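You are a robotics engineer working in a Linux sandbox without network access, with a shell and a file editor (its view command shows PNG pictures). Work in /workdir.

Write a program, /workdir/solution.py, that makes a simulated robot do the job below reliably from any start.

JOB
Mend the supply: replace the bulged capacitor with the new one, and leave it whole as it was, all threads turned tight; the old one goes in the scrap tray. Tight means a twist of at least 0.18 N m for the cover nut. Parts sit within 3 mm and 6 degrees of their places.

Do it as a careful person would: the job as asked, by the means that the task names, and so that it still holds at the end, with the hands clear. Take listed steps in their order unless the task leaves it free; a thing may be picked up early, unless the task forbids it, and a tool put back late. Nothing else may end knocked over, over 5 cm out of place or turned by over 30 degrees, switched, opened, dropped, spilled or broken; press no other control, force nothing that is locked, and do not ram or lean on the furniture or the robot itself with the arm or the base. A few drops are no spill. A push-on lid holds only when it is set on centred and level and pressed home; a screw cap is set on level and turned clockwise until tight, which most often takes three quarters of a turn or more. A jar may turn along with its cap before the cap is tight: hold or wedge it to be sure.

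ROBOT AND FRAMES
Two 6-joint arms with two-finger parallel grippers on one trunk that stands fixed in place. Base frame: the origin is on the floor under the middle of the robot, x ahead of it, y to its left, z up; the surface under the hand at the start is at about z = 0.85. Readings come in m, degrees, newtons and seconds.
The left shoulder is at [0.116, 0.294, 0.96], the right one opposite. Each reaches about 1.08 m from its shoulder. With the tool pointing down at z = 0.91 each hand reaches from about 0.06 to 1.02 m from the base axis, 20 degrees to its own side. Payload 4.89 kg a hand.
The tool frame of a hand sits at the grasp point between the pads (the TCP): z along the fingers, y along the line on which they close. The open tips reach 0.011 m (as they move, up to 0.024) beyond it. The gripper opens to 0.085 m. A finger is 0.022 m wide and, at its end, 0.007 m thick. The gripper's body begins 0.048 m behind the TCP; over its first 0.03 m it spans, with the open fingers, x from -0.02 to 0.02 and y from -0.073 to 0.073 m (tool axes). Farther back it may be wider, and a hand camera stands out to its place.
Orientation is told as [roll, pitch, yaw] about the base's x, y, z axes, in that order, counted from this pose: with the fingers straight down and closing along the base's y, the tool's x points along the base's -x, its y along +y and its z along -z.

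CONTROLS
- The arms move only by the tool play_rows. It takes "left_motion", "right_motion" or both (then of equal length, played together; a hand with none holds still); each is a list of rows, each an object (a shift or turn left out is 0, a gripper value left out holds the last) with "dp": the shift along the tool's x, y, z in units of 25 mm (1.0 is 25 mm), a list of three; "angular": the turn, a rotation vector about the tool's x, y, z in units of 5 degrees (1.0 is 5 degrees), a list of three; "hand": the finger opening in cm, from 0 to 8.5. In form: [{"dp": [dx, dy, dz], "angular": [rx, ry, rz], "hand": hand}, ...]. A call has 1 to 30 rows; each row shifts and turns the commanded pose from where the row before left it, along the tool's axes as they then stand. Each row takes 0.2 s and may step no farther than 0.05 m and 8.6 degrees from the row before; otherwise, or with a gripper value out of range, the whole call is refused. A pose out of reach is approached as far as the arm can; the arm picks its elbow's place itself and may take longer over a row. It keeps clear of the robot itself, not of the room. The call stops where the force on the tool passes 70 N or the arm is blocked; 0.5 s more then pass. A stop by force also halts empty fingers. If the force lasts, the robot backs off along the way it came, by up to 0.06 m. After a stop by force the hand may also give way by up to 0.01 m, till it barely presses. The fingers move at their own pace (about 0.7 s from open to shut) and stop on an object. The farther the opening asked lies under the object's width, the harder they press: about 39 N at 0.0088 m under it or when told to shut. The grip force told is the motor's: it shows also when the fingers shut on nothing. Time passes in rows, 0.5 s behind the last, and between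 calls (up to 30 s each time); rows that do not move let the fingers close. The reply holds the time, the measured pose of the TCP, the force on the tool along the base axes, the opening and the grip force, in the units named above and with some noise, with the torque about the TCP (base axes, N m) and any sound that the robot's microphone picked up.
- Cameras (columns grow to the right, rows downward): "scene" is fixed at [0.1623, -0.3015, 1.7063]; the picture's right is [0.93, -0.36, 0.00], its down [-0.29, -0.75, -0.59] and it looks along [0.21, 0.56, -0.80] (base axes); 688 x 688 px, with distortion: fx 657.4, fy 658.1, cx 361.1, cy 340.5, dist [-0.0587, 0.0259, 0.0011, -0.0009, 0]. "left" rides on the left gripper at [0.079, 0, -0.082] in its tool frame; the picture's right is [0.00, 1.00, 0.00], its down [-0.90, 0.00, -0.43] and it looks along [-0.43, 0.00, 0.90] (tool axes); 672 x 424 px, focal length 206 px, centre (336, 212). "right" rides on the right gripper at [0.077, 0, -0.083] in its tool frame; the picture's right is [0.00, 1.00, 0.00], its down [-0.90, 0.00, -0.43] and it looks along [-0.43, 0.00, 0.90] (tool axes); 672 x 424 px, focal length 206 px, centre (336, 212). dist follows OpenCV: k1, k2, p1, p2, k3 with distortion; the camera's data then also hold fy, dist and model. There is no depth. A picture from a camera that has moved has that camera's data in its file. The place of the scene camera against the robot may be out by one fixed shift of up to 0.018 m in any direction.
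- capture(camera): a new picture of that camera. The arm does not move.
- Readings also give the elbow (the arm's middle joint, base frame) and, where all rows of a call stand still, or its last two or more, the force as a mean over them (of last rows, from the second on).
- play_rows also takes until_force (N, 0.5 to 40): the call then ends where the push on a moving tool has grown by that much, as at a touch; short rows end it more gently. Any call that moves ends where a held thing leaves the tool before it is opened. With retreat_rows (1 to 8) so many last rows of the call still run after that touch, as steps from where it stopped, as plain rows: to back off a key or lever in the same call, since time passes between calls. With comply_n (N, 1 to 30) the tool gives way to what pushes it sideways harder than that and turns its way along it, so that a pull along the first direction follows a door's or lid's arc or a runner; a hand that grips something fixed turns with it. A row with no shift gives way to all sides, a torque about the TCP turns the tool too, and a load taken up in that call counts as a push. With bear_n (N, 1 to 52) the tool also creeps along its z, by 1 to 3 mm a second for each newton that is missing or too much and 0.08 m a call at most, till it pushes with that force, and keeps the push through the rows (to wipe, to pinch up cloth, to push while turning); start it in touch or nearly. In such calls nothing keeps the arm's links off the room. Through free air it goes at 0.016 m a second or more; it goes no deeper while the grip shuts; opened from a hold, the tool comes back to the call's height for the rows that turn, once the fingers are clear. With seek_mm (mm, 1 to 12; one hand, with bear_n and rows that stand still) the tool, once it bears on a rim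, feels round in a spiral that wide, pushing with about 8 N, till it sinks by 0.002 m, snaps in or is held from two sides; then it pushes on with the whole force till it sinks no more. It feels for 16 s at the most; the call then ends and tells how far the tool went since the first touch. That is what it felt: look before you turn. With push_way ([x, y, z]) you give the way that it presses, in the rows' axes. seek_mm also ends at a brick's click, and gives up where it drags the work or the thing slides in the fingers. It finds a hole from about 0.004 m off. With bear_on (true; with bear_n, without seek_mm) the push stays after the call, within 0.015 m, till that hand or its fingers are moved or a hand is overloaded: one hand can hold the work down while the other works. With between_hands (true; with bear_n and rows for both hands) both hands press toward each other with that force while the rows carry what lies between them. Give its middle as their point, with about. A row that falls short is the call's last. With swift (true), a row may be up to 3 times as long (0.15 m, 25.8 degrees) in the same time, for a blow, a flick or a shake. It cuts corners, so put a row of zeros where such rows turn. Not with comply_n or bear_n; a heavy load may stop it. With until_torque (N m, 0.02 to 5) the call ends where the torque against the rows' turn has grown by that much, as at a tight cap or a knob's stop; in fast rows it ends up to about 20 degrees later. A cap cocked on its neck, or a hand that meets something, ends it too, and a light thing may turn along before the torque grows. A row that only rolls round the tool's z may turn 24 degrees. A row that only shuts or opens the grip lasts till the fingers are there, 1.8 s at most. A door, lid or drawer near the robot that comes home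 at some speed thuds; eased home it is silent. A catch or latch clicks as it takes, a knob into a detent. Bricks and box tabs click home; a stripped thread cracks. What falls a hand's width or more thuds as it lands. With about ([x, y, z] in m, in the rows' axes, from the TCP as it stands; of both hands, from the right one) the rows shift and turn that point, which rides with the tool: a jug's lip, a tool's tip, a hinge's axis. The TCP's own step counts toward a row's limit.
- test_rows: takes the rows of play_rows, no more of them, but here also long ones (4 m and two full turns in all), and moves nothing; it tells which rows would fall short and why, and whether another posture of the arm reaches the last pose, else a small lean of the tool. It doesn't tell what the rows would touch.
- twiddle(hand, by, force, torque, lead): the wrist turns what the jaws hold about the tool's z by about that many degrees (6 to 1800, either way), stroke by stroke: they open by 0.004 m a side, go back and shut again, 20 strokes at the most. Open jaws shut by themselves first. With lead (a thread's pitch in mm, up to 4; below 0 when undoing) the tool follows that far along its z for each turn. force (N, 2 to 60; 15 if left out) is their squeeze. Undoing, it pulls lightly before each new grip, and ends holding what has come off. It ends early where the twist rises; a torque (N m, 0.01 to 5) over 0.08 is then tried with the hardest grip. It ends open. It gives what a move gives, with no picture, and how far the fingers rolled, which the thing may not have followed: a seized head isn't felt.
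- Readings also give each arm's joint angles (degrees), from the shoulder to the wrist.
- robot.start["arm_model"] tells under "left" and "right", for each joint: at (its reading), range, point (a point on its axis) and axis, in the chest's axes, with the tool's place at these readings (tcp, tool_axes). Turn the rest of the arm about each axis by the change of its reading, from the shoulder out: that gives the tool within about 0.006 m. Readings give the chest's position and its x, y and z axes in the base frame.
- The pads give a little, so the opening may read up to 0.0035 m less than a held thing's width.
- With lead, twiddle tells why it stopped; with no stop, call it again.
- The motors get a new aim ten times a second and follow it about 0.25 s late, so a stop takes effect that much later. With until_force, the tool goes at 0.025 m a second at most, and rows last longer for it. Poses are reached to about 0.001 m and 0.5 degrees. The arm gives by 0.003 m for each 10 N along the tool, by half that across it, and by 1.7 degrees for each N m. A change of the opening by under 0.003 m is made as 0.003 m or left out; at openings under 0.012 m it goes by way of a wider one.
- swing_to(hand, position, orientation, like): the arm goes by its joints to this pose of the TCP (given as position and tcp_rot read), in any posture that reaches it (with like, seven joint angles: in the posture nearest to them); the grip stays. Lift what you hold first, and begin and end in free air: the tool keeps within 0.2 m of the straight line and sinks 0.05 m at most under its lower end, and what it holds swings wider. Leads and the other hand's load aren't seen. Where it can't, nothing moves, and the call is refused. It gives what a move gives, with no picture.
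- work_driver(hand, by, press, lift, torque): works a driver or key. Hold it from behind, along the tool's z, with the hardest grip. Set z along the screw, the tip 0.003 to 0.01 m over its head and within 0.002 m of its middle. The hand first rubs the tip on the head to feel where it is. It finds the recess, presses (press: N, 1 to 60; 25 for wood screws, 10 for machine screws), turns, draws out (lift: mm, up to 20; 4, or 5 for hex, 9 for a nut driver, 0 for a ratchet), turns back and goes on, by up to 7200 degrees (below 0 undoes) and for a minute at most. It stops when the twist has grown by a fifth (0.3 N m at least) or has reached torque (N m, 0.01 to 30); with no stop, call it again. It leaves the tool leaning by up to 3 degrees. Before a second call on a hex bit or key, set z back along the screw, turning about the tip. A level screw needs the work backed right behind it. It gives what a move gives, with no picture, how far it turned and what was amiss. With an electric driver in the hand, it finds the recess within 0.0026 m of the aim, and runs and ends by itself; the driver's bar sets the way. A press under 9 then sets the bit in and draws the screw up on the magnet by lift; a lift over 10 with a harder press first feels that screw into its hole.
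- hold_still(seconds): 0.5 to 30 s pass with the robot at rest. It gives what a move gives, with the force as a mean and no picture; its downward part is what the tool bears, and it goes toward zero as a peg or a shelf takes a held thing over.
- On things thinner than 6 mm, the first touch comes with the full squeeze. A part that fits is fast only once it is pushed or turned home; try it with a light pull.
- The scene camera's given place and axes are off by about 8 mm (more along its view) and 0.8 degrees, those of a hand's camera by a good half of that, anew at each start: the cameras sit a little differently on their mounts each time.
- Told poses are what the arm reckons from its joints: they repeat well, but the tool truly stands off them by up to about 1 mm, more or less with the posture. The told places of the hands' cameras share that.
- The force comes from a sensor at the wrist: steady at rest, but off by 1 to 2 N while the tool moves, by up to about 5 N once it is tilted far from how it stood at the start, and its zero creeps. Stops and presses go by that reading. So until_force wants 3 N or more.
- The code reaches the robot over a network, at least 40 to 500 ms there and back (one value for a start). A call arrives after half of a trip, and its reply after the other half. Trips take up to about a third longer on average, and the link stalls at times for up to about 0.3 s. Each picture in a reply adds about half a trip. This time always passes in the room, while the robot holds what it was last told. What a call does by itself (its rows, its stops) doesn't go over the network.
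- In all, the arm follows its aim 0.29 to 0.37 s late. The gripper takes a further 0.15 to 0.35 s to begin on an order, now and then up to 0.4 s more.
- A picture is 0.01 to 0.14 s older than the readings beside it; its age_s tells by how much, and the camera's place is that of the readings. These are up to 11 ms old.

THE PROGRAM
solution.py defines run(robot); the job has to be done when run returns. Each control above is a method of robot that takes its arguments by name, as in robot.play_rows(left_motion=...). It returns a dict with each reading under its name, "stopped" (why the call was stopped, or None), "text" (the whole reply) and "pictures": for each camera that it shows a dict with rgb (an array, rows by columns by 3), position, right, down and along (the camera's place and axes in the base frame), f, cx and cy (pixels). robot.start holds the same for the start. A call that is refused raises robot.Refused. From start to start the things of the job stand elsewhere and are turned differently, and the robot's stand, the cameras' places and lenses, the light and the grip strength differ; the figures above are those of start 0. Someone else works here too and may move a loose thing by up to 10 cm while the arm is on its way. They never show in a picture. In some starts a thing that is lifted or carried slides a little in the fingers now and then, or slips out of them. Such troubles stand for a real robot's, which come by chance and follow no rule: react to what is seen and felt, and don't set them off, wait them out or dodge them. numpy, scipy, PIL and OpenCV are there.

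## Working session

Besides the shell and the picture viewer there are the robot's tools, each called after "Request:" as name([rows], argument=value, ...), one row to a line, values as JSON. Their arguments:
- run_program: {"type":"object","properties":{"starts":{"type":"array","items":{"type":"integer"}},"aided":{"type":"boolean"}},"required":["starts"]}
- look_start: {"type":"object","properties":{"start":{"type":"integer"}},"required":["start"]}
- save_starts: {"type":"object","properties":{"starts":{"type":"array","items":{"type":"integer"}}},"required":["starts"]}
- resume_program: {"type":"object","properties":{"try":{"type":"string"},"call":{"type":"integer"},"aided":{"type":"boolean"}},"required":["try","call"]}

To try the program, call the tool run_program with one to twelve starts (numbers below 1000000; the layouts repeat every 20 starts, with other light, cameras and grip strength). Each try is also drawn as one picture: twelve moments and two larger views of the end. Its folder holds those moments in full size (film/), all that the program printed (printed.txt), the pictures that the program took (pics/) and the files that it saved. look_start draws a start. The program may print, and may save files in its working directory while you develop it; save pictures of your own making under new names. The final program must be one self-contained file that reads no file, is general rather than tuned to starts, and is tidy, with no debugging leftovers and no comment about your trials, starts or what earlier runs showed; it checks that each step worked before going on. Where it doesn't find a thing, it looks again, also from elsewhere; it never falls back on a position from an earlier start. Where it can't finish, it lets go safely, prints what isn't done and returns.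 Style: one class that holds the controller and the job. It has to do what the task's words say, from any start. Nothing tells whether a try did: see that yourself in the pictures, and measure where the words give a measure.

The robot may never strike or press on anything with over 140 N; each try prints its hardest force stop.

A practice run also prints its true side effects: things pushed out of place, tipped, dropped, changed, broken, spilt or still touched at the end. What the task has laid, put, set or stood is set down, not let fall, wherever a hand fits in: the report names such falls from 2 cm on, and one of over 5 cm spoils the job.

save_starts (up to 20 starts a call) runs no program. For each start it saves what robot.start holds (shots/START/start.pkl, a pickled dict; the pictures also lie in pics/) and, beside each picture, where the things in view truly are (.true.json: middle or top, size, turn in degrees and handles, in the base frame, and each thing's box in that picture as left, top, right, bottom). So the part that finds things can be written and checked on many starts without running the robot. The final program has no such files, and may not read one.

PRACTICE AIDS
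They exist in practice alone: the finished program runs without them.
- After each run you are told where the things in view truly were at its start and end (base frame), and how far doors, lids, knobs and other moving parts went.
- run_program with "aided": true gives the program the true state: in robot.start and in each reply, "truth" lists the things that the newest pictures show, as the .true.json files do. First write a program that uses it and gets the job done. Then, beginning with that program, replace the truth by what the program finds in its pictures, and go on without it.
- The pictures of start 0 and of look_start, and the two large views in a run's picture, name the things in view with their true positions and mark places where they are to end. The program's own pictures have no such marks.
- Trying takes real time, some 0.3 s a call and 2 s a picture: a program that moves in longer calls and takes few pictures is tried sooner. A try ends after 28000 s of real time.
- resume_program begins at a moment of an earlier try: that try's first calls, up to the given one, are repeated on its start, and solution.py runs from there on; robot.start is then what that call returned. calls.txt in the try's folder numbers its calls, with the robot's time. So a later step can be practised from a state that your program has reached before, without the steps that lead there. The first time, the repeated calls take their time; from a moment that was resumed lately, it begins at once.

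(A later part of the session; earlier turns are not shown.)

```bash
cd /workdir/dev; cat p1_head.py p2_motion.py
```

```text
"""Replace the bulged capacitor of a power supply with two arms and their hand cameras."""
from itertools import product
from types import SimpleNamespace

import cv2
import numpy as np
from scipy.ndimage import map_coordinates
from scipy.optimize import least_squares
from scipy.spatial.transform import Rotation

# Sizes of the parts in metres. The supply's frame lies in the middle of the label on the
# cover, with x toward the top of its lettering and y along the cover.
LABEL = np.array([0.0195, 0.0953])
COVER = np.array([0.044, 0.194, 0.024])
COVER_HEIGHT = 0.070
STUDS = {"right nut": -0.082, "left nut": 0.082}
SOCKETS = (-0.046, 0.0, 0.046)
NUT_RADIUS, NUT_HEIGHT, NUT_BORE, NUT_PITCH, NUT_START = 0.013, 0.016, 0.0025, 0.0007, 0.0045
CAN_RADIUS, CAN_LENGTH, DISC_RADIUS, PIN_LENGTH = 0.0125, 0.040, 0.009, 0.007
CAN_TOP = -0.007
VENT_ANGLE = 20
TRAY = np.array([0.110, 0.090, 0.026])

# The board and what is fixed on it, as boxes: x from, x to, y from, y to, height above the table.
BOARD = (-0.035, 0.08, -0.105, 0.105, 0.011)
LID = (-COVER[0] / 2, COVER[0] / 2, -COVER[1] / 2, COVER[1] / 2, COVER_HEIGHT)
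FIXTURES = [(0.043, 0.076, 0.035, 0.088, 0.048), (0.052, 0.076, -0.092, -0.044, 0.04),
            (0.059, 0.078, -0.037, 0.025, 0.026)]
FIXTURES += [(-0.004, 0.004, y - 0.004, y + 0.004, 0.08) for y in STUDS.values()]

# Round things: their cylinders (radius, z from, z to), the tilts at which they can rest, the tilt wanted.
NUT = SimpleNamespace(bodies=[(0.0125, -0.002, 0.007), (0.0065, -0.008, -0.002)], tilts=(0, 45, 90, 180), wanted=0)
CAN = SimpleNamespace(bodies=[(0.0118, -0.019, 0.019)], tilts=(0, 70, 90), wanted=90)
SHAPES = {"right nut": NUT, "left nut": NUT, "old capacitor": CAN, "new capacitor": CAN}

# The gripper: how far its tips reach past the TCP, a tip's thickness and half width, the room it needs.
TIP, FINGER, PAD, KNUCKLE = 0.0238, 0.007, 0.011, 0.08
GIVE = 0.0003
ARM, HAND = 0.91, 0.27
CLEAR, CARRY = 0.135, 0.12
NUT_GRIP, CAN_GRIP, TOP_GRIP = TIP + 0.002, 0.008, 0.0068
STROKE = 144
TIGHT = 0.30
LOOKOUTS = [(-0.02, -0.25), (0.11, -0.05), (-0.02, 0.0), (-0.02, 0.2), (0.11, 0.15), (0.11, -0.35), (-0.02, -0.5)]

UP = np.array([0.0, 0.0, 1.0])
IN_PLANE = [0.004, 0.004, 1e-5, 0.01, 0.01, 0.01]
FINGERS_DOWN = np.diag([-1.0, 1.0, -1.0])
SIDE = {"left": 1, "right": -1}


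def wrap(angle):
    return (angle + 180.0) % 360.0 - 180.0


def frame(position=(0, 0, 0), turn=(0, 0, 0)):
    """A 4 x 4 pose from a position and a rotation vector in degrees."""
    pose = np.eye(4)
    pose[:3, :3] = Rotation.from_rotvec(np.array(turn, float), degrees=True).as_matrix()
    pose[:3, 3] = position
    return pose


def tool_pose(position, yaw, lean=(0, 0, 0)):
    """Fingers down, turned by yaw and then leant by a rotation vector."""
    pose = frame(position, lean) @ frame(turn=yaw * UP)
    pose[:3, :3] = pose[:3, :3] @ FINGERS_DOWN
    return pose


def yaw_and_lean(pose):
    """The inverse of tool_pose."""
    axis = np.cross(-UP, pose[:3, 2])
    sine = np.linalg.norm(axis)
    lean = axis / max(sine, 1e-12) * np.degrees(np.arctan2(sine, -pose[2, 2]))
    return bearing(-(frame(turn=-lean) @ pose)[:3, 0]), lean


def bearing(vector):
    return float(np.degrees(np.arctan2(vector[1], vector[0])))


def toward(angle):
    return np.array([np.cos(np.radians(angle)), np.sin(np.radians(angle)), 0.0])


def apply(pose, points):
    return np.asarray(points, float) @ pose[:3, :3].T + pose[:3, 3]


def raised(pose, height):
    return frame(height * UP) @ pose


def circle(radius, z=0.0, count=48):
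    angle = np.arange(count) * 2 * np.pi / count
    return np.c_[radius * np.cos(angle), radius * np.sin(angle), np.full(count, z)]


def spiral(step):
    """Level shifts to try in turn, beginning with none."""
    return step * np.array([(0, 0, 0), (1, 0, 0), (-1, 0, 0), (0, 1, 0), (0, -1, 0), (2, 0, 0), (-2, 0, 0)], float)


def rectangle(size, z=0.0):
    return np.c_[np.array([[-1, -1], [1, -1], [1, 1], [-1, 1]]) * size[:2] / 2, np.full(4, z)]


def cylinder(radius, low, high):
    return np.r_[circle(radius, low), circle(radius, high)]


def grid(half, pitch):
    """Points of the plane z = 0 round the origin, as rows along x and columns along y."""
    x, y = (np.arange(-size, size + pitch / 2, pitch) for size in np.broadcast_to(half, 2))
    return np.stack(np.broadcast_arrays(x[:, None], y[None, :], 0.0), -1)


def disc(diameter):
    return cv2.getStructuringElement(cv2.MORPH_ELLIPSE, (diameter, diameter))


def silhouette(size, bodies):
    """A mask of the hulls of several sets of pixels."""
    mask = np.zeros(size, np.uint8)
    for pixels in bodies:
        cv2.fillConvexPoly(mask, cv2.convexHull(np.round(pixels * 16).astype(np.int32)), 1, shift=4)
    return mask


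def standing_out(image, mask, inward, outward):
    """For each place of an image, by how much it is brighter within a mask's outline than beyond it."""
    mask = np.pad(mask, outward)
    inner, outer = mask - cv2.erode(mask, disc(2 * inward + 1)), cv2.dilate(mask, disc(2 * outward + 1)) - mask
    return cv2.filter2D(image, -1, inner / inner.sum() - outer / outer.sum(), borderType=cv2.BORDER_CONSTANT)


def project(view, points):
    local = (np.asarray(points, float) - view.pose[:3, 3]) @ view.pose[:3, :3]
    return view.centre + view.f * local[..., :2] / np.maximum(local[..., 2:], 1e-4)


def on_plane(view, pixels, height):
    flat = (np.asarray(pixels, float) - view.centre) / view.f
    ray = np.concatenate([flat, np.ones_like(flat[..., :1])], -1) @ view.pose[:3, :3].T
    return view.pose[:3, 3] + ray * (height - view.pose[2, 3]) / np.minimum(ray[..., 2:], -1e-3)


def sample(image, pixels):
    return map_coordinates(image, [pixels[..., 1], pixels[..., 0]], order=1, mode="nearest")


def fit_outlines(parts, guess, spread, reaches=(5, 3, 2, 2)):
    """Fit convex outlines to the edges of pictures.

    Each part is an image that is bright inside the outline and a function from the
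    parameters to the pixels that the outline encloses. Spread is how far each parameter is
    expected to lie from its guess. Gives the parameters and, for each part, the share of
    its outline that lies on an edge.
    """
    guess, spread = np.array(guess, float), np.array(spread, float)
    scaled = np.zeros(len(guess))
    for reach in reaches:
        marks = [edge_marks(image, shape(guess + scaled * spread), reach) for image, shape in parts]
        weight = np.concatenate([mark.weight for mark in marks])

        def misses(values):
            return np.concatenate([
                ((mark.blend @ shape(guess + values * spread) - mark.edge) * mark.normal).sum(1)
                for mark, (_, shape) in zip(marks, parts)])

        for softness in (reach / 2, reach / 3, reach / 4):
            miss = misses(scaled)
            slope = np.array([misses(scaled + 1e-3 * unit) - miss for unit in np.eye(len(guess))]) * 1e3
            weighted = slope * weight / (1 + (miss / softness) ** 2)
            scaled -= np.linalg.solve(weighted @ slope.T + np.eye(len(guess)), weighted @ miss + scaled)
    hits = (np.abs(misses(scaled)) < 0.8) & (weight > 0.1)
    ends = np.cumsum([len(mark.weight) for mark in marks])[:-1]
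    return guess + scaled * spread, [float(part.mean()) for part in np.split(hits, ends)]


def edge_marks(image, pixels, reach):
    """Search across the hull of these pixels for the places where the image falls off."""
    hull = cv2.convexHull(pixels.astype(np.float32), returnPoints=False).ravel()
    after = np.roll(hull, -1)
    sides = pixels[after] - pixels[hull]
    lengths = np.linalg.norm(sides, axis=1) + 1e-9
    ends = np.cumsum(lengths)
    count = int(np.clip(ends[-1] / 1.5, 16, 240))
    along = (np.arange(count) + 0.5) * ends[-1] / count
    side = np.searchsorted(ends, along)
    share = 1 - (ends[side] - along) / lengths[side]
    blend = np.zeros((count, len(pixels)))
    blend[np.arange(count), hull[side]] = 1 - share
    blend[np.arange(count), after[side]] += share
    points = blend @ pixels
    normal = sides[side][:, ::-1] * [1, -1] / lengths[side, None]
    normal *= np.sign(((points - points.mean(0)) * normal).sum(1))[:, None]
    steps = np.arange(-reach - 1.5, reach + 1.6, 0.25)
    profile = sample(image, points[:, None] + steps[:, None] * normal[:, None])
    fall, steps = np.maximum(profile[:, :-4] - profile[:, 4:], 0), steps[2:-2]
    peak = steps[4:-4][fall[:, 4:-4].argmax(1)]
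    strength = fall[:, 4:-4].max(1)
    crest = np.maximum(fall - 0.5 * strength[:, None], 0) * (np.abs(steps - peak[:, None]) < 1.6)
    offset = (crest * steps).sum(1) / (crest.sum(1) + 1e-9)
    inside = ((points > 2) & (points < np.array(image.shape[::-1]) - 3)).all(1)
    weight = np.minimum(strength / max(np.percentile(strength, 75), 6.0), 1) ** 2 * inside
    return SimpleNamespace(blend=blend, normal=normal, weight=weight,
                           edge=points + offset[:, None] * normal)


class Mender:
    """Controls the robot and does the job."""

    def __init__(self, robot):
        self.robot = robot
        self.state = dict(robot.start)
        self.aim = {hand: self.tool(hand) for hand in SIDE}
        self.held = {hand: None for hand in SIDE}
        self.mount = {hand: np.eye(4) for hand in SIDE}
        self.camera = {
            hand: np.linalg.inv(self.tool(hand)) @ self.told_pose(robot.start["pictures"][hand])
            for hand in SIDE}
        self.supply = {}
        self.table = 0.85
        self.edge = -np.inf
        self.bulky = {hand: np.zeros((0, 3)) for hand in SIDE}
        self.blocked = []
        self.fitted = {"right nut", "left nut", "cover", "old capacitor"}
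        self.places = {}
        self.turns = dict.fromkeys(STUDS, 0.0)
        self.cover_home = None
        self.cover_yaw = None
        self.socket = None
        self.seat = None

    # Moving

    def tool(self, hand):
        pose = frame(self.state[hand + "_position"])
        turn = Rotation.from_euler("xyz", self.state[hand + "_tcp_rot"], degrees=True)
        pose[:3, :3] = turn.as_matrix() @ FINGERS_DOWN
        return pose

    def shoulder(self, hand):
        return np.add(self.state["chest position"], self.robot.start["arm_model"][hand]["point"][0])

    def heading(self, hand, position):
        """The yaw at which the wrist is in the middle of its range at this position."""
        arm = self.robot.start["arm_model"][hand]
        offset = np.dot(np.subtract(arm["point"][-1], arm["point"][0]), arm["axis"][1])
        reach = (position - self.shoulder(hand))[:2]
        return bearing(reach) - np.degrees(np.arcsin(np.clip(offset / np.linalg.norm(reach), -1, 1)))

    def wrist(self, hand, position, yaw):
        return wrap(yaw - self.heading(hand, position))

    def play(self, hand, rows, **limits):
        """Play rows and keep track of the commanded pose. True if the call was stopped."""
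        for first in range(0, len(rows), 30):
            part = rows[first:first + 30]
            reply = self.robot.play_rows(**{hand + "_motion": part}, **limits)
            self.state.update(reply)
            for row in part:
                self.aim[hand] = self.aim[hand] @ frame(
                    np.multiply(row.get("dp", (0, 0, 0)), 0.025), np.multiply(row.get("angular", (0, 0, 0)), 5))
            astray = np.linalg.norm(self.aim[hand][:3, 3] - self.tool(hand)[:3, 3]) > 0.003
            if reply["stopped"] or (astray and np.linalg.norm(self.state[hand + "_force"]) < 4):
                self.aim[hand] = self.tool(hand)
            if reply["stopped"]:
                return True
        return False

    def rows_to(self, hand, goal, step):
        """Rows along a straight line that never take the wrist past the end of its range."""
        start = self.aim[hand]
        (yaw_a, lean_a), (yaw_b, lean_b) = yaw_and_lean(start), yaw_and_lean(goal)
        a, b = start[:3, 3], goal[:3, 3]
        swing = wrap(self.heading(hand, b) - self.heading(hand, a))
        turn = swing + self.wrist(hand, b, yaw_b) - self.wrist(hand, a, yaw_a)
        angle = abs(turn) + np.linalg.norm(lean_b - lean_a)
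        count = int(max(np.ceil(np.linalg.norm(b - a) / step), np.ceil(angle / 8.3), 1))
        rows, last = [], start
        for share in np.arange(1, count + 1) / count:
            pose = tool_pose(a + share * (b - a), yaw_a + share * turn, lean_a + share * (lean_b - lean_a))
            change = np.linalg.inv(last) @ pose
            shift = np.round(change[:3, 3], 4)  # the robot takes shifts in tenths of a millimetre
            angular = Rotation.from_matrix(change[:3, :3]).as_rotvec(degrees=True)
            rows.append({"dp": (shift / 0.025).tolist(), "angular": (angular / 5).tolist()})
            last = last @ frame(shift, angular)
        return rows

    def correct(self, hand):
        """Draw the reckoned command toward the pose that the hand really has in free air."""
        miss = np.linalg.inv(self.aim[hand]) @ self.tool(hand)
        turn = Rotation.from_matrix(miss[:3, :3]).as_rotvec(degrees=True)
        self.aim[hand] = self.aim[hand] @ frame(0.75 * miss[:3, 3], 0.5 * turn)

    def move(self, hand, goal, opening=None, step=0.03):
        """Go through free air, and make sure that the hand got there with what it holds."""
        rows = self.rows_to(hand, goal, step)
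        if opening is not None:
            rows[0]["hand"] = opening * 100
        stopped = self.play(hand, rows)
        self.check_hold(hand)
        if stopped or np.linalg.norm(self.tool(hand)[:3, 3] - goal[:3, 3]) > 0.008:
            raise RuntimeError(f"the {hand} hand did not get to where it was sent")
        self.correct(hand)

    def press(self, hand, goal):
        """Go a short way while in touch with something."""
        self.play(hand, self.rows_to(hand, goal, 0.002))

    def ease(self, hand):
        """Take the push off a hand that bears down on something."""
        self.aim[hand] = self.tool(hand)
        self.press(hand, raised(self.aim[hand], GIVE * self.state[hand + "_force"][2]))
        self.aim[hand] = self.tool(hand)

    def feel(self, hand, goal, force=4.0, step=0.001):
        """Go toward a pose until something is touched. True on a touch."""
        touched = self.play(hand, self.rows_to(hand, goal, step), until_force=force)
        self.check_hold(hand)
        return touched

    def reach(self, hand, grip, name, short=0.0):
        """Bring the open fingers round a thing; they may stop a little short."""
        if self.feel(hand, grip, step=0.0025):
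            if np.linalg.norm((self.tool(hand) - grip)[:3, 3]) > short:
                self.blocked.append(grip)
                raise RuntimeError(f"something is in the way of the {name}")
            self.press(hand, raised(self.aim[hand], 0.001))

    def lower(self, hand, goal, beyond=0.004):
        """Come down on a pose where a touch is due. Gives how far above it the hand stopped."""
        for height, step in ((0.014, 0.004), (-beyond, 0.001)):
            if self.aim[hand][2, 3] > goal[2, 3] + height and self.feel(hand, raised(goal, height), step=step):
                break
        return self.tool(hand)[2, 3] - goal[2, 3]

    def rise(self, hand, height, step=0.02):
        """Go straight up to a height above the table."""
        gain = self.table + height - self.aim[hand][2, 3]
        if gain > 0.002:
            self.move(hand, raised(self.aim[hand], gain), step=step)

    def travel(self, hand, goal, opening=None, height=CLEAR):
        """Go up to a clear height, across, and down to the goal."""
        self.rise(hand, height)
        short = self.table + height - goal[2, 3]
        self.move(hand, raised(goal, max(short, 0)), opening)
        if short > 0:
            self.move(hand, goal)

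    def rest(self, hand):
        """Take a hand out of the other's way."""
        position = np.array([0.45, 0.48 * SIDE[hand], self.table + 0.3])
        if np.linalg.norm(self.tool(hand)[:3, 3] - position) > 0.01:
            self.rise(hand, 0.18)
            self.move(hand, tool_pose(position, 0), step=0.045)

    def fingers(self, hand, opening):
        self.play(hand, [{"hand": opening * 100}])

    def shut_on(self, hand, name, width):
        self.fingers(hand, 0)
        self.places[name] = np.append(self.tool(hand)[:2, 3], self.table)
        if abs(self.state[hand + "_grip_width"] - width) > 0.0035:
            self.fingers(hand, min(width + 0.012, 0.085))
            raise RuntimeError(f"the grip on the {name} failed")

    def grasp(self, hand, name, width, height, spot=None, lean=0.0):
        """Take hold of a thing, and note how to set it down: the TCP's height then, a free spot, the lean."""
        self.shut_on(hand, name, width)
        self.held[hand] = SimpleNamespace(name=name, width=width, height=height, spot=spot, lean=lean)

    def release(self, hand, margin=0.012):
        held, self.held[hand] = self.held[hand], None
        self.places[held.name] = np.append(self.tool(hand)[:2, 3], self.table)
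        self.fingers(hand, held.width + margin)

    def check_hold(self, hand):
        held = self.held[hand]
        if held and self.state[hand + "_grip_width"] < held.width - 0.006:
            self.held[hand] = None
            self.places[held.name] = np.append(self.tool(hand)[:2, 3], self.table)
            raise RuntimeError(f"the {held.name} slipped out of the {hand} hand")

    def back_off(self, hand):
        """Draw a hand back from its work; it keeps only what comes along freely."""
        if self.tool(hand)[2, 3] > self.table + CLEAR - 0.005:
            return
        width = self.state[hand + "_grip_width"]
        if not self.held[hand] and self.state[hand + "_gripper_force"] > 5 and width > 0.003:
            self.fingers(hand, min(width + 0.008, 0.085))
        self.aim[hand] = self.tool(hand)
        if self.feel(hand, self.aim[hand] @ frame(-0.02 * UP), step=0.002) and self.held[hand]:
            self.release(hand)
        self.move(hand, self.aim[hand] @ frame(-0.04 * UP))
```

```bash
cd /workdir/dev; cat p3_vision.py
```

```text
    # Seeing

    @staticmethod
    def told_pose(picture):
        pose = frame(picture["position"])
        axes = np.array([picture["right"], picture["down"], picture["along"]], float).T
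        pose[:3, :3] = Rotation.from_matrix(axes).as_matrix()
        return pose

    def make_view(self, hand, picture):
        rgb = np.ascontiguousarray(picture["rgb"][..., :3], dtype=np.uint8)
        red, green, blue = rgb.astype(np.float32).transpose(2, 0, 1)
        told = self.told_pose(picture)
        return SimpleNamespace(
            hand=hand, rgb=rgb, told=told, pose=told @ self.mount[hand], tool=told @ np.linalg.inv(self.camera[hand]),
            f=picture["f"], centre=np.array([picture["cx"], picture["cy"]]) - 0.5,
            red=red, grey=(red + green + blue) / 3, blue=blue - green, yellow=(red + green) / 2 - blue)

    def look(self, hand):
        return self.make_view(hand, self.robot.capture(camera=hand)["pictures"][hand])

    def look_down_on(self, hand, point, distance=0.2, yaw=0.0):
        """Take a picture with the camera straight above a point, or as near to that as the arm reaches."""
        goal = tool_pose((0, 0, 0), yaw)
        goal[:3, 3] = point + distance * UP - apply(goal, self.camera[hand][:3, 3])
        goal[2, 3] = max(goal[2, 3], self.table + CLEAR)
        wrist = goal[:3, 3] + HAND * UP - self.shoulder(hand)
        goal[:2, 3] -= wrist[:2] * max(1 - np.sqrt(ARM ** 2 - wrist[2] ** 2) / np.linalg.norm(wrist[:2]), 0)
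        self.travel(hand, goal, None if self.held[hand] else 0.085)
        return self.look(hand)

    def search(self, hand, near, see, distance=0.28):
        """Look near a point and then all over the table, until see finds something."""
        lookouts = [(self.at(hand, x, y, -COVER_HEIGHT), 0.36) for x, y in LOOKOUTS]
        lookouts.sort(key=lambda lookout: np.linalg.norm(lookout[0] - near))
        for lookout in [(near, distance)] + lookouts:
            found = see(self.look_down_on(hand, *lookout))
            if found is not None:
                return found
        return None

    @staticmethod
    def plan(view, origin, half, pitch):
        """A view as a map of the plane of a frame: its colours, what of it is seen, its points."""
        points = apply(origin, grid(half, pitch))
        u, v = project(view, points).astype(np.float32).transpose(2, 0, 1)
        rows, columns = view.grey.shape
        seen = (u >= 0) & (u <= columns - 1) & (v >= 0) & (v <= view.centre[1] + 0.12 * view.f)
        return cv2.remap(view.rgb, u, v, cv2.INTER_LINEAR).astype(np.float32), seen, points

    @staticmethod
    def patches(view, hues, saturation, least):
        """The convex outlines of the patches of one colour."""
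        hsv = cv2.cvtColor(view.rgb, cv2.COLOR_RGB2HSV)
        mask = cv2.inRange(hsv, (hues[0], saturation, 45), (hues[1], 255, 255))
        mask = cv2.morphologyEx(mask, cv2.MORPH_CLOSE, np.ones((3, 3), np.uint8))
        contours, _ = cv2.findContours(mask, cv2.RETR_EXTERNAL, cv2.CHAIN_APPROX_NONE)
        return [cv2.convexHull(c)[:, 0].astype(float) for c in contours if cv2.contourArea(c) >= least]

    @staticmethod
    def box(points):
        """The smallest box round points on a level: middle, length, width, bearing of its length."""
        corners = cv2.boxPoints(cv2.minAreaRect((points[:, :2] * 1000).astype(np.float32))) / 1000.0
        short, long = sorted((corners[1] - corners[0], corners[2] - corners[1]), key=np.linalg.norm)
        middle = np.append(corners.mean(0), points[0, 2])
        return middle, np.linalg.norm(long), np.linalg.norm(short), bearing(long)

    def see_label(self, view, height, slimmest=5.8):
        """The cover's label at about this height: its level frame and its corners in the picture, or None."""
        for hull in sorted(self.patches(view, (18, 36), 110, 80), key=len, reverse=True):
            _, length, width, _ = self.box(on_plane(view, hull, height))
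            if not (0.7 < length / LABEL[1] < 1.35 and 3.6 < length / width < 1.12 * slimmest) or len(hull) < 4:
                continue
            corners = cv2.approxPolyN(hull.astype(np.float32)[:, None], 4).ravel()
            corners, (hits,) = fit_outlines(
                [(view.yellow, lambda x: x.reshape(4, 2))], corners, np.full(8, 20.0), (3, 2, 2))
            corners = corners.reshape(4, 2)
            points = on_plane(view, corners, height)
            middle, length, width, along = self.box(points)
            if hits < 0.85 or not 4.0 < length / width < slimmest:
                continue
            # The upper line of the lettering is the longer one.
            ends = [[0.205 * width, y * length, 0] for y in np.r_[-0.44:-0.305:0.01, 0.31:0.445:0.01]]
            pose = min((frame(middle, (along + turn) * UP) for turn in (90, -90)),
                       key=lambda option: sample(view.grey, project(view, apply(option, ends))).mean())
            x, y, _ = apply(np.linalg.inv(pose), points).T
            order = np.lexsort((-x * np.sign(y), np.sign(y)))
            return SimpleNamespace(pose=pose, corners=corners[order])
        return None

    @staticmethod
    def fit_label(sights, guess, spread):
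        """The label's pose, as near to a guess as its corners in some views allow."""
        def moved(x):
            return guess @ frame(x[:3] * spread[:3], x[3:] * spread[3:])

        def misses(x):
            corners = apply(moved(x), rectangle(LABEL))
            return np.r_[np.ravel([project(view, corners) - pixels for view, pixels in marks]) / 0.2, x]

        spread = np.array(spread, float)
        marks = [(view, np.roll(label.corners, 2 * (label.pose[:3, 1] @ guess[:3, 1] < 0), axis=0))
                 for view, label in sights]
        fit = least_squares(misses, np.zeros(6))
        if np.abs(fit.fun[:-6]).max() * 0.2 > 4:
            raise RuntimeError("the cover is no longer where it was")
        return moved(fit.x)

    @staticmethod
    def fit_part(view, shapes, guess, spread, reaches=(4, 3, 2, 2)):
        """The pose of a part, given as pairs of an image and points in its frame, and how well it fits."""
        def moved(x):
            return guess @ frame(x[:3], x[3:])

        parts = [(image, lambda x, points=points: project(view, apply(moved(x), points)))
                 for image, points in shapes]
        x, hits = fit_outlines(parts, np.zeros(6), spread, reaches)
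        return moved(x), hits

    @staticmethod
    def centre_on(view, image, guess, inner, outer, reach):
        """Shift a frame in its plane to where the image is brightest on inner and darkest on outer points."""
        shifts = grid(reach, 0.0007).reshape(-1, 1, 3)
        inside, outside = (sample(image, project(view, apply(guess, shifts + points))) for points in (inner, outer))
        score = np.percentile(inside, 25, axis=1) - np.percentile(outside, 75, axis=1)
        return guess @ frame(shifts[score.argmax(), 0]), float(score.max())

    def fit_nut(self, view, guess):
        """The frame of a nut's top face near a guess, or None."""
        body = np.r_[cylinder(NUT_RADIUS - 0.0003, -0.009, -0.001), circle(0.006, -NUT_HEIGHT)]
        pose, (hits,) = self.fit_part(view, [(-np.minimum(view.grey, 130), body)], guess, IN_PLANE)
        return pose if hits > 0.6 and self.is_nut(view, pose) else None

    @staticmethod
    def is_nut(view, top):
        """Whether this frame lies on a dark disc with a lighter ground round it."""
        inside, outside = (sample(view.grey, project(view, apply(top, points)))
                           for points in (circle(0.009), circle(0.02, -NUT_HEIGHT)))
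        return np.percentile(inside, 75) < 0.6 * np.percentile(outside, 70)

    def see_bore(self, view, guess):
        """The frame of a nut's top face by its bore, seen from close by, or None."""
        dark = -np.minimum(view.grey, 70)
        face = np.r_[circle(0.0045, count=16), circle(0.007, count=16)]
        guess, contrast = self.centre_on(view, dark, guess, circle(0.0012, count=8), face, 0.008)
        pose, (hits,) = self.fit_part(view, [(dark, circle(NUT_BORE))], guess, IN_PLANE, (2, 2))
        return pose if contrast > 3 and hits > 0.6 else None

    def fit_new(self, view, guess, spread, reach):
        """The frame of the new capacitor's top, with x toward its stripe, near a guess, or None."""
        blue = np.clip(view.blue / (view.grey + 20) * 100, -5, 40)
        metal = np.r_[circle(0.004, count=12), circle(0.007, count=24)]
        guess, contrast = self.centre_on(view, -blue, guess, metal, circle(0.0108, count=36), reach)
        sleeve = cylinder(CAN_RADIUS - 0.0002, 0.0005 - CAN_LENGTH, -0.001)
        shapes = [(view.red, circle(DISC_RADIUS)), (view.blue - 0.4 * view.red, sleeve)]
        pose, hits = self.fit_part(view, shapes, guess, spread, (3, 2, 2))
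        if contrast < 2 or hits[0] < 0.5:
            return None
        rim = sample(view.blue, project(view, apply(pose, circle(0.0105, 0, 360))))
        window = np.convolve(np.tile(rim, 3), np.hanning(61), "same")[360:720]
        pose = pose @ frame(turn=float(window.argmin()) * UP)
        return pose @ frame(turn=(self.vent_angle(view, pose) - VENT_ANGLE + 45) % 90 * UP - 45 * UP)

    @staticmethod
    def vent_angle(view, top):
        """The angle of the cross that is stamped into a capacitor's top."""
        ring = np.mean([sample(view.grey, project(view, apply(top, circle(radius, 0, 180))))
                        for radius in np.linspace(0.003, 0.0068, 6)], axis=0)
        ring /= np.convolve(np.tile(ring, 3), np.ones(45) / 45, "same")[180:360]
        dark = -ring.reshape(4, 45).mean(0)
        lines = np.maximum(dark - np.percentile(dark, 65), 0)
        return np.angle(lines @ np.exp(2j * np.pi * np.arange(45) / 45), deg=True) / 4

    def boxes(self):
        """What stands on the board now."""
        boxes = list(FIXTURES)
        boxes += [(-0.014, 0.014, y - 0.014, y + 0.014, COVER_HEIGHT + CAN_TOP) for y in SOCKETS
                  if y != self.socket or self.fitted & {"old capacitor", "new capacitor"}]
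        return boxes + [(-NUT_RADIUS, NUT_RADIUS, y - NUT_RADIUS, y + NUT_RADIUS, COVER_HEIGHT + NUT_HEIGHT)
                        for name, y in STUDS.items() if name in self.fitted]

    def likeness(self, view, name):
        """For each pixel, from 0 to 1, how much it looks like a loose round thing."""
        colours = view.rgb.astype(np.float32)
        if name == "new capacitor":
            like = ((colours[..., 2] - colours[..., :2].max(2)) / (view.grey + 20) - 0.15) / 0.15
        else:
            green = np.maximum(colours[..., 1] - colours[..., ::2].max(2), 0)
            like = (0.55 - (colours.max(2) + 2 * green) / np.percentile(colours.max(2), 75)) / 0.15
        like = cv2.morphologyEx(np.clip(like, 0, 1).astype(np.float32), cv2.MORPH_CLOSE, disc(3 if name in STUDS else 9))
        supply = self.supply[view.hand]
        hidden = silhouette(like.shape, [
            project(view, apply(supply, [(x, y, z - COVER_HEIGHT) for x in box[:2] for y in box[2:4]
                                         for z in (BOARD[4], box[4])])) for box in self.boxes()])
        if "cover" in self.fitted:
            lid = rectangle(COVER - (0, 0.05, 0))
            hidden &= 1 - silhouette(like.shape, [project(view, apply(supply, lid))])
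        return like * (1 - hidden)

    def spots(self, view, name):
        """The pixels where a loose round thing may lie, the likeliest first."""
        near = self.places[name]
        _, seen, points = self.plan(view, frame(np.append(near[:2], self.table + 0.012)), 0.35, 0.001)
        like = sample(self.likeness(view, name), project(view, points)) * seen
        like -= cv2.morphologyEx(like, cv2.MORPH_OPEN, disc(43))
        score = standing_out(like, disc(25), 13, 4)
        peaks = (score >= cv2.dilate(score, np.ones((41, 41), np.uint8))) & (score > 0.25) & (points[..., 0] > self.edge)
        others = [(place, 0.022) for other, place in self.places.items()
                  if other != name and other in STUDS and other not in self.fitted]
        if name in STUDS and "tray" in self.places:
            others.append((self.places["tray"], TRAY[0] / 2))
        found = [(np.linalg.norm((point - near)[:2]) - 0.3 * worth, point) for point, worth in zip(points[peaks], score[peaks])
                 if all(np.linalg.norm((point - place)[:2]) > room for place, room in others)]
        return [project(view, point) for _, point in sorted(found, key=lambda spot: spot[0])]

    def resting_pose(self, first, pixel, views, name):
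        """Of all the ways in which a thing can rest on the ray of a pixel, the one that best suits the views."""
        shape, images = SHAPES[name], [self.likeness(view, name) for view in views]
        bodies = [cylinder(*body) for body in shape.bodies]
        shifts, half = grid(0.018, 0.001).reshape(-1, 3), 70
        images = [np.pad(image, half) for image in images]
        options = []
        for level, tilt in product((0.0, BOARD[4], 0.023, COVER_HEIGHT), shape.tilts):
            for way in range(0, 360 if tilt % 180 else 1, 15):
                pose = frame(turn=way * UP) @ frame(turn=(0, tilt, 0))
                pose[:3, 3] = on_plane(first, pixel, self.table + level - apply(pose, np.vstack(bodies))[:, 2].min())
                score = np.zeros(len(shifts))
                for view, image in zip(views, images):
                    middle = np.clip(project(view, pose[:3, 3]), 0, np.array(view.grey.shape[::-1]) - 1)
                    u, v = middle.astype(int)
                    mask = silhouette((71, 71), [project(view, apply(pose, body)) - project(view, pose[:3, 3]) + 35
                                                 for body in bodies])
                    response = standing_out(image[v:v + 2 * half, u:u + 2 * half], mask, 3, 2)
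                    score += sample(response, project(view, pose[:3, 3] + shifts) - (u - half, v - half)) / len(views)
                pose[:3, 3] += shifts[score.argmax()]
                x, y, _ = apply(np.linalg.inv(self.supply[first.hand]), pose[:3, 3])
                inside = min(x - BOARD[0], BOARD[1] - x, y - BOARD[2], BOARD[3] - y)
                if not (level == 0 and inside > 0 or level == BOARD[4] and inside < -0.008):
                    options.append(SimpleNamespace(pose=pose, level=level, tilt=tilt, score=float(score.max())))
        return max(options, key=lambda option: option.score + 0.02 * (option.level == 0 and option.tilt == shape.wanted))

    def locate(self, hand, name):
        """Find a loose nut or capacitor, however it lies. The z of its pose is its axis."""
        tried = []

        def see(first):
            for pixel in self.spots(first, name)[:3]:
                point = on_plane(first, pixel, self.table + 0.012)
                if all(np.linalg.norm(point - other) > 0.015 for other in tried):
                    tried.append(point)
                    views = [self.look_down_on(hand, point + (x, y, 0))
                             for x, y in ((0, 0.12), (-0.09, 0), (0, -0.12), (0.04, 0))]
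                    thing = self.resting_pose(first, pixel, views, name)
                    self.note("rests", name, thing.score, thing.level, thing.tilt, thing.pose[:3, 3] * 1000, bearing(thing.pose[:3, 2]))
                    if thing.score > 0.29:
                        thing.view = views[-1]
                        return thing
            return None

        thing = self.search(hand, self.places[name], see)
        if thing is None:
            raise RuntimeError(f"the {name} is not to be seen")
        self.places[name] = np.append(thing.pose[:2, 3], self.table)
        return thing

    def see_tray(self, view):
        """The scrap tray, or None: the frame of its floor, with x along it, and whether something lies in it."""
        for hull in sorted(self.patches(view, (5, 19), 150, 300), key=len, reverse=True):
            middle, length, width, along = self.box(on_plane(view, hull, self.table + TRAY[2]))
            if 0.85 < length / TRAY[0] < 1.25 and 0.85 < width / TRAY[1] < 1.3:
                pose = frame(np.append(middle[:2], self.table + 0.004), along * UP)
                inside = apply(raised(pose, CAN_RADIUS), grid(TRAY[:2] / 2 - 0.008, 0.001))
                orange = sample(view.yellow / (view.grey + 20), project(view, inside))
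                self.note("tray", np.sum(orange < 0.4 * np.median(orange)))
                return SimpleNamespace(pose=pose, filled=np.sum(orange < 0.4 * np.median(orange)) > 100)
        return None

    def bare_table(self, view, origin, half, pitch, darkest):
        """A map of where nothing stands on the table, and its points."""
        colours, seen, points = self.plan(view, origin, half, pitch)
        colours = cv2.medianBlur(colours, 3)
        light = colours.mean(2)
        table = np.median(colours[seen & (light >= np.percentile(light[seen], 55))], axis=0)
        tint = np.abs(colours / (light[..., None] + 1) - table / (table.mean() + 1)).max(2)
        return seen & (light > darkest * table.mean()) & (tint < 0.12), light / table.mean(), points

    def gaps(self, view, origin, radius):
        """The room for a finger on each side of a round thing, along and against the y of its frame."""
        bare, _, points = self.bare_table(view, origin, (0.013, 0.045), 0.001, 0.42)
        beyond = on_plane(view, project(view, points), self.table)[..., 0] < self.edge + 0.004
        taken = (np.flatnonzero((~bare & ~beyond).sum(0) >= 2) - 45) / 1000
        return np.array([min(np.abs(taken[taken * sign >= radius + 0.0025]), default=0.045) - radius
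                         for sign in (1, -1)])

    def choose_place(self, hand, name):
        """Find a place with bare table round it on a hand's side of the supply. Also notes the table's
        front edge and the bulky things that stand behind."""
        supply, side, pitch = self.supply[hand], SIDE[hand], 0.002
        half, wish = (0.05, 0.05), (0.11, -0.41) if hand == "right" else (0.03, 0.16)
        if name == "cover":
            half, wish = (0.07, 0.125), (0.0, -0.25)
        view = self.look_down_on(hand, self.at(hand, -0.02, 0.27 * side, -COVER_HEIGHT), 0.36)
        bare, light, points = self.bare_table(
            view, supply @ frame((0.02, 0.3 * side, -COVER_HEIGHT)), (0.22, 0.42), pitch, 0.6)
        steps = cv2.morphologyEx(cv2.medianBlur(light, 5), cv2.MORPH_GRADIENT, np.ones((3, 3), np.uint8))
        _, names, sizes, _ = cv2.connectedComponentsWithStats((bare & (steps < 0.12)).astype(np.uint8), connectivity=4)
        free = (names == 1 + sizes[1:, cv2.CC_STAT_AREA].argmax()).astype(np.uint8)
        self.edge = np.percentile(points[free > 0][:, 0], 0.5) - 0.004
        free = cv2.morphologyEx(free, cv2.MORPH_CLOSE, np.ones((5, 5), np.uint8))
        local = apply(np.linalg.inv(supply), points)
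        bulky = cv2.morphologyEx(1 - free, cv2.MORPH_OPEN, disc(41)) * (local[..., 0] > BOARD[1] + 0.04)
        self.bulky[hand] = points[::2, ::2][bulky[::2, ::2] > 0] + 0.09 * UP
        roomy = cv2.distanceTransform(1 - bulky, cv2.DIST_L2, 5) * pitch > KNUCKLE
        fits = roomy & (cv2.erode(free, np.ones([int(2 * size / pitch) | 1 for size in half], np.uint8), borderValue=0) > 0)
        if not fits.any():
            raise RuntimeError("there is no free place on the table")
        return points[fits][np.linalg.norm((local[fits][:, :2] - wish) * (2, 1), axis=1).argmin()]
```

```bash
cd /workdir/dev; sed -n 1,340p p4_job.py
```

```text
    # Finding the supply

    def at(self, hand, x, y, z):
        """A point of the supply's frame, as this arm reckons it."""
        return apply(self.supply[hand], (x, y, z))

    def easy_yaw(self, hand, position, yaw):
        """Of the two yaws that close the fingers on the same line, the one that suits the wrist."""
        return min((yaw, yaw + 180), key=lambda option: abs(self.wrist(hand, position, option)))

    def within_range(self, hand, position, yaw):
        """The nearest yaw that the wrist can take."""
        return self.heading(hand, position) + np.clip(self.wrist(hand, position, yaw), -172, 172)

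    def find_supply(self):
        height = self.table + COVER_HEIGHT
        views = [self.make_view(hand, self.robot.start["pictures"][hand]) for hand in ("right", "left")]
        label = self.see_label(views[0], height) or self.see_label(views[1], height)
        self.rest("left")
        for x, y in [(0.35, 0.0), (0.5, 0.0), (0.35, -0.25), (0.5, -0.25), (0.35, 0.2), (0.5, 0.2), (0.65, 0.0)]:
            if label is None:
                label = self.see_label(self.look_down_on("right", np.array([x, y, self.table]), 0.38), height)
        if label is None:
            raise RuntimeError("the supply is not to be seen")
        self.rest("right")
        self.calibrate("left", label.pose[:3, 3])
        self.rest("left")
        self.calibrate("right", label.pose[:3, 3])
        self.table = self.supply["right"][2, 3] - COVER_HEIGHT

    def calibrate(self, hand, middle):
        """See the label from all round; that gives both its place and how the camera sits on the hand."""
        side, sights = SIDE[hand], []
        stations = [((0.05, 0.10, 0.16), 0, 0), ((0.06, 0.0, 0.07), 0, 0), ((0.04, -0.03, 0.08), 0, -30),
                    ((0.04, 0.03, 0.10), 0, 25), ((0.0, 0.05, 0.08), 90, 0), ((0.0, -0.05, 0.08), -90, 0),
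                    ((-0.05, 0.0, 0.09), -170, 0)]
        self.mount[hand] = np.eye(4)
        for offset, yaw, lean in stations:
            self.move(hand, tool_pose(middle + np.multiply(offset, (1, side, 1)), yaw * side, (lean * side, 0, 0)))
            view = self.look(hand)
            label = self.see_label(view, middle[2])
            if label:
                sights.append((view, label))
        if len(sights) < 5:
            raise RuntimeError("the label on the cover is not seen well")
        guess = sights[0][1].pose

        def misses(x):
            corners = apply(guess @ frame(x[6:9], x[9] * UP), rectangle(LABEL))
            for view, _ in sights:
                view.pose = view.told @ frame(x[:3], x[3:6])
            return np.concatenate([(project(view, corners) - label.corners).ravel() for view, label in sights])

        scale = [0.001] * 3 + [0.5] * 3 + [0.001] * 3 + [0.5]
        fit = least_squares(misses, np.zeros(10), x_scale=scale, loss="soft_l1", f_scale=0.4)
        if np.median(np.abs(fit.fun)) > 0.5:
            raise RuntimeError("the views of the label do not agree")
        self.mount[hand] = frame(fit.x[:3], fit.x[3:6])
        self.supply[hand] = guess @ frame(fit.x[6:9], fit.x[9] * UP)

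    # Taking up and setting down

    def crowding(self, hand, grip, opening):
        """How much of the things round about lies in the room that the gripper needs at a pose, as a length."""
        boxes = self.boxes() + [LID] * ("cover" in self.fitted)
        tops = np.vstack([grid(((x1 - x0) / 2, (y1 - y0) / 2), 0.004).reshape(-1, 3)
                          + ((x0 + x1) / 2, (y0 + y1) / 2, height - COVER_HEIGHT) for x0, x1, y0, y1, height in boxes])
        volume = 0.0
        for points, weight in ((apply(self.supply[hand], tops), 3), (self.bulky[hand], 1)):
            x, y, z = apply(np.linalg.inv(grip), points).T
            back = TIP - z
            wide = np.interp(back, (0, 0.02, 0.045, 0.075), np.append(opening / 2 + np.array([0.009, 0.013, 0.034]), 0.074))
            thick = np.interp(back, (0, 0.045, 0.075), (0.013, 0.022, 0.042))
            volume += weight * 0.004 ** 2 * np.min([back, wide - np.abs(y), thick - np.abs(x)], axis=0).clip(0).sum()
        apart = np.array([np.linalg.norm((grip - other)[:3] * (0.05, 0.05, 0.05, 1)) for other in self.blocked])
        return np.cbrt(volume) + 0.02 * np.exp(-(apart / 0.015) ** 2).sum()

    def hindrance(self, view, grip, middle, radius):
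        """What speaks against a grip on a round thing: too little room for the fingers or for the gripper."""
        gaps = self.gaps(view, frame(middle, yaw_and_lean(grip)[0] * UP), radius)
        return self.crowding(view.hand, grip, 2 * radius + 0.014) - min(*gaps, 0.02)

    def set_down(self, hand, goal, leeway=0.016):
        """Carry what a hand holds to a pose, and let go once it rests there."""
        self.travel(hand, raised(goal, 0.035), height=CARRY)
        if self.lower(hand, goal, beyond=0.01) > leeway:
            raise RuntimeError(f"something is in the way of the {self.held[hand].name}")
        self.release(hand)
        self.rise(hand, CLEAR)

    def park(self, hand):
        """Set what a hand holds down on a free place."""
        held, side = self.held[hand], SIDE[hand]
        spot, held.spot, leeway = held.spot, None, 0.016
        if spot is None:
            spot, leeway = self.choose_place(hand, held.name), 0.04
        yaw = bearing(side * self.supply[hand][:3, 1])
        if not held.lean and abs(wrap(yaw - yaw_and_lean(self.aim[hand])[0])) > 90:
            yaw += 180
        lean = -side * held.lean * self.supply[hand][:3, 0]
        self.set_down(hand, tool_pose(spot + held.height * UP, yaw, lean), leeway)

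    def pick_loose(self, hand, name, thing, spot, leans=(0, 30, 60)):
        """Take up a round thing however it lies, so that it can be set down more as it should lie."""
        shape, axis = SHAPES[name], thing.pose[:3, 2]
        radius, low, high = shape.bodies[0]
        middle = apply(thing.pose, (low + high) / 2 * UP)
        outline = apply(thing.pose, np.vstack([cylinder(*body) for body in shape.bodies]))
        yaws = (bearing(axis), bearing(-axis)) if thing.tilt % 180 else range(0, 360, 30)
        options = []
        for yaw, pitch in product(yaws, (0, 20, -20)):
            room = middle[2] - outline[:, 2].min() - 0.0015 - PAD * np.sin(np.radians(abs(pitch)))
            grip = (tool_pose(middle, self.within_range(hand, middle, yaw))
                    @ frame(turn=(0, pitch, 0)) @ frame((min(room, 0.004) - TIP) * UP))
            hindrance = self.hindrance(thing.view, grip, middle, radius) + 0.00002 * abs(pitch)
            for lean in leans:
                down = tool_pose((0, 0, 0), -90, (lean, 0, 0)) @ np.linalg.inv(grip)
                amiss = abs(np.degrees(np.arccos(np.clip(down[2, :3] @ axis, -1, 1))) - shape.wanted)
                cost = hindrance + 0.00003 * lean + 0.0002 * amiss
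                options.append((cost, grip, -apply(down, outline)[:, 2].min(), lean))
        _, grip, height, lean = min(options, key=lambda option: option[0])
        self.note("loose", name, yaw_and_lean(grip), height, lean)
        self.travel(hand, grip @ frame(-0.05 * UP), opening=2 * radius + 0.016, height=thing.level + CLEAR)
        self.reach(hand, grip, name, short=0.004)
        self.grasp(hand, name, 2 * radius, height, spot, lean)
        self.move(hand, raised(self.aim[hand], 0.02), step=0.004)
        self.rise(hand, thing.level + 0.06)

    def put_right(self, name):
        """Find a loose round thing, and see to it that it lies on the table as it should."""
        hand = "right"
        for _ in range(4):
            thing = self.locate(hand, name)
            if thing.level == 0 and thing.tilt == SHAPES[name].wanted:
                return thing
            self.pick_loose(hand, name, thing, self.choose_place(hand, name))
            self.park(hand)
        raise RuntimeError(f"the {name} does not lie as it should")

    # The nuts

    def nut_grip(self, bottom, wrist):
        """The pose that takes a nut standing on this point."""
        return tool_pose(bottom + NUT_GRIP * UP, self.heading("right", bottom) + wrist)

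    def nut_bottom(self, name):
        """Where the underside of a nut is while it is on its thread."""
        return self.at("right", 0, STUDS[name], np.clip(self.turns[name] * NUT_PITCH, 0, NUT_START))

    def twist(self, name, angle, rate=24.0, **limits):
        """Turn a nut clockwise by an angle. True if that was stopped."""
        hand, count = "right", max(int(np.ceil(abs(angle) / rate)), 1)
        before = self.state[hand + "_joint angles"][-1]
        stopped = self.play(hand, [{"angular": [0, 0, angle / count / 5]}] * count, **limits)
        self.turns[name] -= np.sign(angle) * abs(self.state[hand + "_joint angles"][-1] - before) / 360
        return stopped

    def regrip(self, name, wrist):
        """Open round a nut, wind the wrist back and take the nut again."""
        hand, bottom = "right", self.nut_bottom(name)
        held, self.held[hand] = self.held[hand], None
        now = self.wrist(hand, bottom, yaw_and_lean(self.aim[hand])[0])
        count = max(int(np.ceil(abs(now - wrist) / 24)), 1)
        self.play(hand, [{"hand": 3.6}] + self.rows_to(hand, self.nut_grip(bottom, now), 0.003)
                  + [{"angular": [0, 0, (now - wrist) / count / 5]}] * count)
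        self.correct(hand)
        if np.linalg.norm((self.aim[hand] - self.nut_grip(bottom, wrist))[:3, 3]) > 0.0006:
            self.press(hand, self.nut_grip(bottom, wrist))
        self.grasp(hand, name, held.width, held.height, held.spot)

    def grip_on_stud(self, name, wrist, spot=None):
        """Take hold of the nut on a stud. False if there is none."""
        hand, bottom = "right", self.nut_bottom(name)
        grip = self.nut_grip(bottom, wrist)
        self.travel(hand, raised(grip, 0.035), opening=0.04)
        if not self.is_nut(self.look(hand), frame(bottom + NUT_HEIGHT * UP)):
            self.fitted.discard(name)
            return False
        self.reach(hand, grip, name)
        self.grasp(hand, name, 2 * NUT_RADIUS, NUT_GRIP, spot)
        return True

    def unscrew(self, name):
        """Undo a nut stroke by stroke until it follows a light pull."""
        hand = "right"
        for _ in range(16):
            self.twist(name, -2 * STROKE)
            if self.turns[name] > 5.5:
                before = self.tool(hand)[2, 3]
                self.feel(hand, raised(self.aim[hand], 0.005), 6, step=0.0015)
                if self.tool(hand)[2, 3] > before + 0.0018:
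                    self.turns[name] = NUT_START / NUT_PITCH
                    self.fitted.discard(name)
                    self.move(hand, raised(self.aim[hand], 0.01), step=0.002)
                    return
            self.regrip(name, -STROKE)
        raise RuntimeError(f"the {name} does not come off")

    def take_off_nut(self, name):
        hand = "right"
        self.places.setdefault(name, self.at(hand, 0, STUDS[name], -COVER_HEIGHT))
        if self.grip_on_stud(name, -STROKE, self.choose_place(hand, name)):
            self.unscrew(name)
            self.park(hand)
        else:
            self.put_right(name)

    def fetch_nut(self, name):
        """Take a nut up from the table, centred in the fingers."""
        hand = "right"
        self.put_right(name)
        view = self.look_down_on(hand, self.places[name])
        top = self.fit_nut(view, frame(self.places[name] + NUT_HEIGHT * UP))
        if top is None:
            raise RuntimeError(f"the {name} is no longer where it was")
        middle = top[:3, 3] - NUT_HEIGHT / 2 * UP
        grip = min((tool_pose(middle + (NUT_GRIP - NUT_HEIGHT / 2) * UP, yaw) for yaw in (0, 30, -30, 60, -60, 90)),
                   key=lambda option: self.hindrance(view, option, middle, NUT_RADIUS))
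        self.move(hand, raised(grip, 0.035), opening=0.04)
        for _ in range(4):
            self.reach(hand, grip, name)
            top = self.see_bore(self.look(hand), top)
            if top is None:
                break
            self.note("nut offset", (top - self.tool(hand))[:2, 3] * 1000)
            if np.linalg.norm((top - self.tool(hand))[:2, 3]) < 0.001:
                self.grasp(hand, name, 2 * NUT_RADIUS, NUT_GRIP)
                return
            grip[:2, 3] = top[:2, 3]
            self.move(hand, raised(grip, 0.006))
        raise RuntimeError(f"the {name} is no longer where it was")

    def is_pinned(self, hand):
        """Whether what a hand holds is kept from going sideways, as on a stud."""
        start = raised(self.aim[hand], 0.001)
        self.press(hand, start)
        pinned = all(self.feel(hand, start @ frame((0, side, 0)), step=0.0007) for side in (0.0045, -0.0045))
        self.press(hand, start)
        return pinned

    def set_on_stud(self, name):
        hand = "right"
        goal = self.nut_grip(self.at(hand, 0, STUDS[name], NUT_START), STROKE)
        self.travel(hand, raised(goal, 0.025), height=CARRY)
        for shift in spiral(0.002):
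            option = goal @ frame(shift)
            self.move(hand, raised(option, self.aim[hand][2, 3] - goal[2, 3] - 0.002))
            high = self.lower(hand, option)
            self.note("nut high", high, shift)
            if high < 0.0018 or self.is_pinned(hand):
                self.lower(hand, option)
                self.press(hand, raised(self.aim[hand], -0.0008))
                self.turns[name] = NUT_START / NUT_PITCH
                return
            self.move(hand, raised(self.aim[hand], 0.005))
        raise RuntimeError(f"the {name} does not go onto its stud")

    def tighten(self, name):
        """Run a nut down until it is seated, and then turn it slowly from a fresh grip until it is tight."""
        seated = False
        for _ in range(24):
            if seated and self.twist(name, 60, rate=3, until_torque=TIGHT):
                self.note("tight", self.turns[name], self.state["right_moment"][2])
                return
            seated = not seated and self.twist(name, 2 * STROKE, until_torque=0.12)
            self.regrip(name, STROKE)
        raise RuntimeError(f"the {name} does not get tight")

    def put_on_nut(self, name):
        hand = "right"
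        if not self.grip_on_stud(name, STROKE):
            self.fetch_nut(name)
            self.set_on_stud(name)
        self.tighten(name)
        if self.turns[name] > 2:
            self.regrip(name, -STROKE)
            self.unscrew(name)
            raise RuntimeError(f"the {name} jams on its thread")
        self.release(hand)
        self.fitted.add(name)
        self.rise(hand, CLEAR)

    # The cover

    def cover_in_view(self, view, guess):
        """The cover's pose near a guess, seen from close by."""
        view = SimpleNamespace(**{**vars(view), "pose": np.linalg.inv(guess) @ view.pose})
        label = self.see_label(view, 0.0)
        if label is None:
            raise RuntimeError("the cover is not where it should be")
        return guess @ self.fit_label([(view, label)], np.eye(4), [0.003, 0.003, 0.003, 3, 0.3, 2])

    def locate_cover(self):
        """The pose of the loose cover, however it is tilted."""
        hand, height = "right", self.table + 0.045
        label = self.search(hand, self.places["cover"], lambda view: self.see_label(view, height, 16))
        if label is None:
            raise RuntimeError("the cover is not to be seen")
        self.places["cover"] = np.append(label.pose[:2, 3], self.table)
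        views = [self.look_down_on(hand, label.pose[:3, 3] + (x, y, 0), 0.18)
                 for x, y in ((0, 0.08), (-0.07, 0), (0, -0.08), (0.03, 0))]
        sights = [(view, seen) for view in views for seen in [self.see_label(view, height, 16)] if seen]
        if len(sights) < 2:
            raise RuntimeError("the cover is no longer where it was")
        pose = self.fit_label(sights, sights[-1][1].pose, [0.05, 0.05, 0.05, 30, 30, 30])
        self.note("cover at", len(sights), show6(pose))
        return pose

    def lift_cover(self, pose, spot=None):
        """Lift the cover, if possible by its middle and the same way round each time. Gives its pose in the tool's frame."""
        hand = "right"
        if self.cover_yaw is None:
            self.cover_yaw = self.easy_yaw(hand, pose[:3, 3], bearing(pose[:3, 1])) - bearing(pose[:3, 0])
        # The fingers lean with a cover that lies rolled over, but only so far; it is then wider between them.
        roll = np.degrees(np.arctan2(pose[2, 0], pose[2, 2]))
        skew = roll - np.clip(roll, -30, 30)
        core = pose @ frame(-COVER[2] / 2 * UP, (0, skew, 0))
        grips = [core @ tool_pose((COVER[2] / 2 + 0.001) * UP, self.cover_yaw + turn) @ frame((shift, 0, 0))
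                 for turn, shift in ((0, 0), (0, -0.035), (180, -0.035))]
        grip = min(grips, key=lambda option: round(self.crowding(hand, option, 0.064), 2))
        self.travel(hand, grip @ frame(-0.035 * UP), opening=0.064)
        self.reach(hand, grip, "cover", short=0.01)
        seen = self.cover_in_view(self.look(hand), pose)
        if np.linalg.norm(apply(seen - pose, rectangle(LABEL)), axis=1).max() > 0.007:
            raise RuntimeError("the cover is no longer where it was")
        in_hand = np.linalg.inv(self.tool(hand)) @ seen
        self.grasp(hand, "cover", COVER[0] + min(0.0004 * abs(skew), 0.003), COVER[2] + in_hand[2, 3], spot)
        if "cover" in self.fitted:
            self.fitted.remove("cover")
            self.cover_home = seen
        self.move(hand, self.aim[hand] @ frame(-0.02 * UP), step=0.005)
        return in_hand

    def lay_cover_flat(self):
        """Find the loose cover, and see to it that it lies flat on the table. Gives its pose."""
        hand = "right"
        for _ in range(3):
            pose = self.locate_cover()
            if pose[2, 2] > np.cos(np.radians(4)) and pose[2, 3] < self.table + COVER[2] + 0.004:
                return frame(pose[:3, 3], bearing(pose[:3, 0]) * UP)
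```

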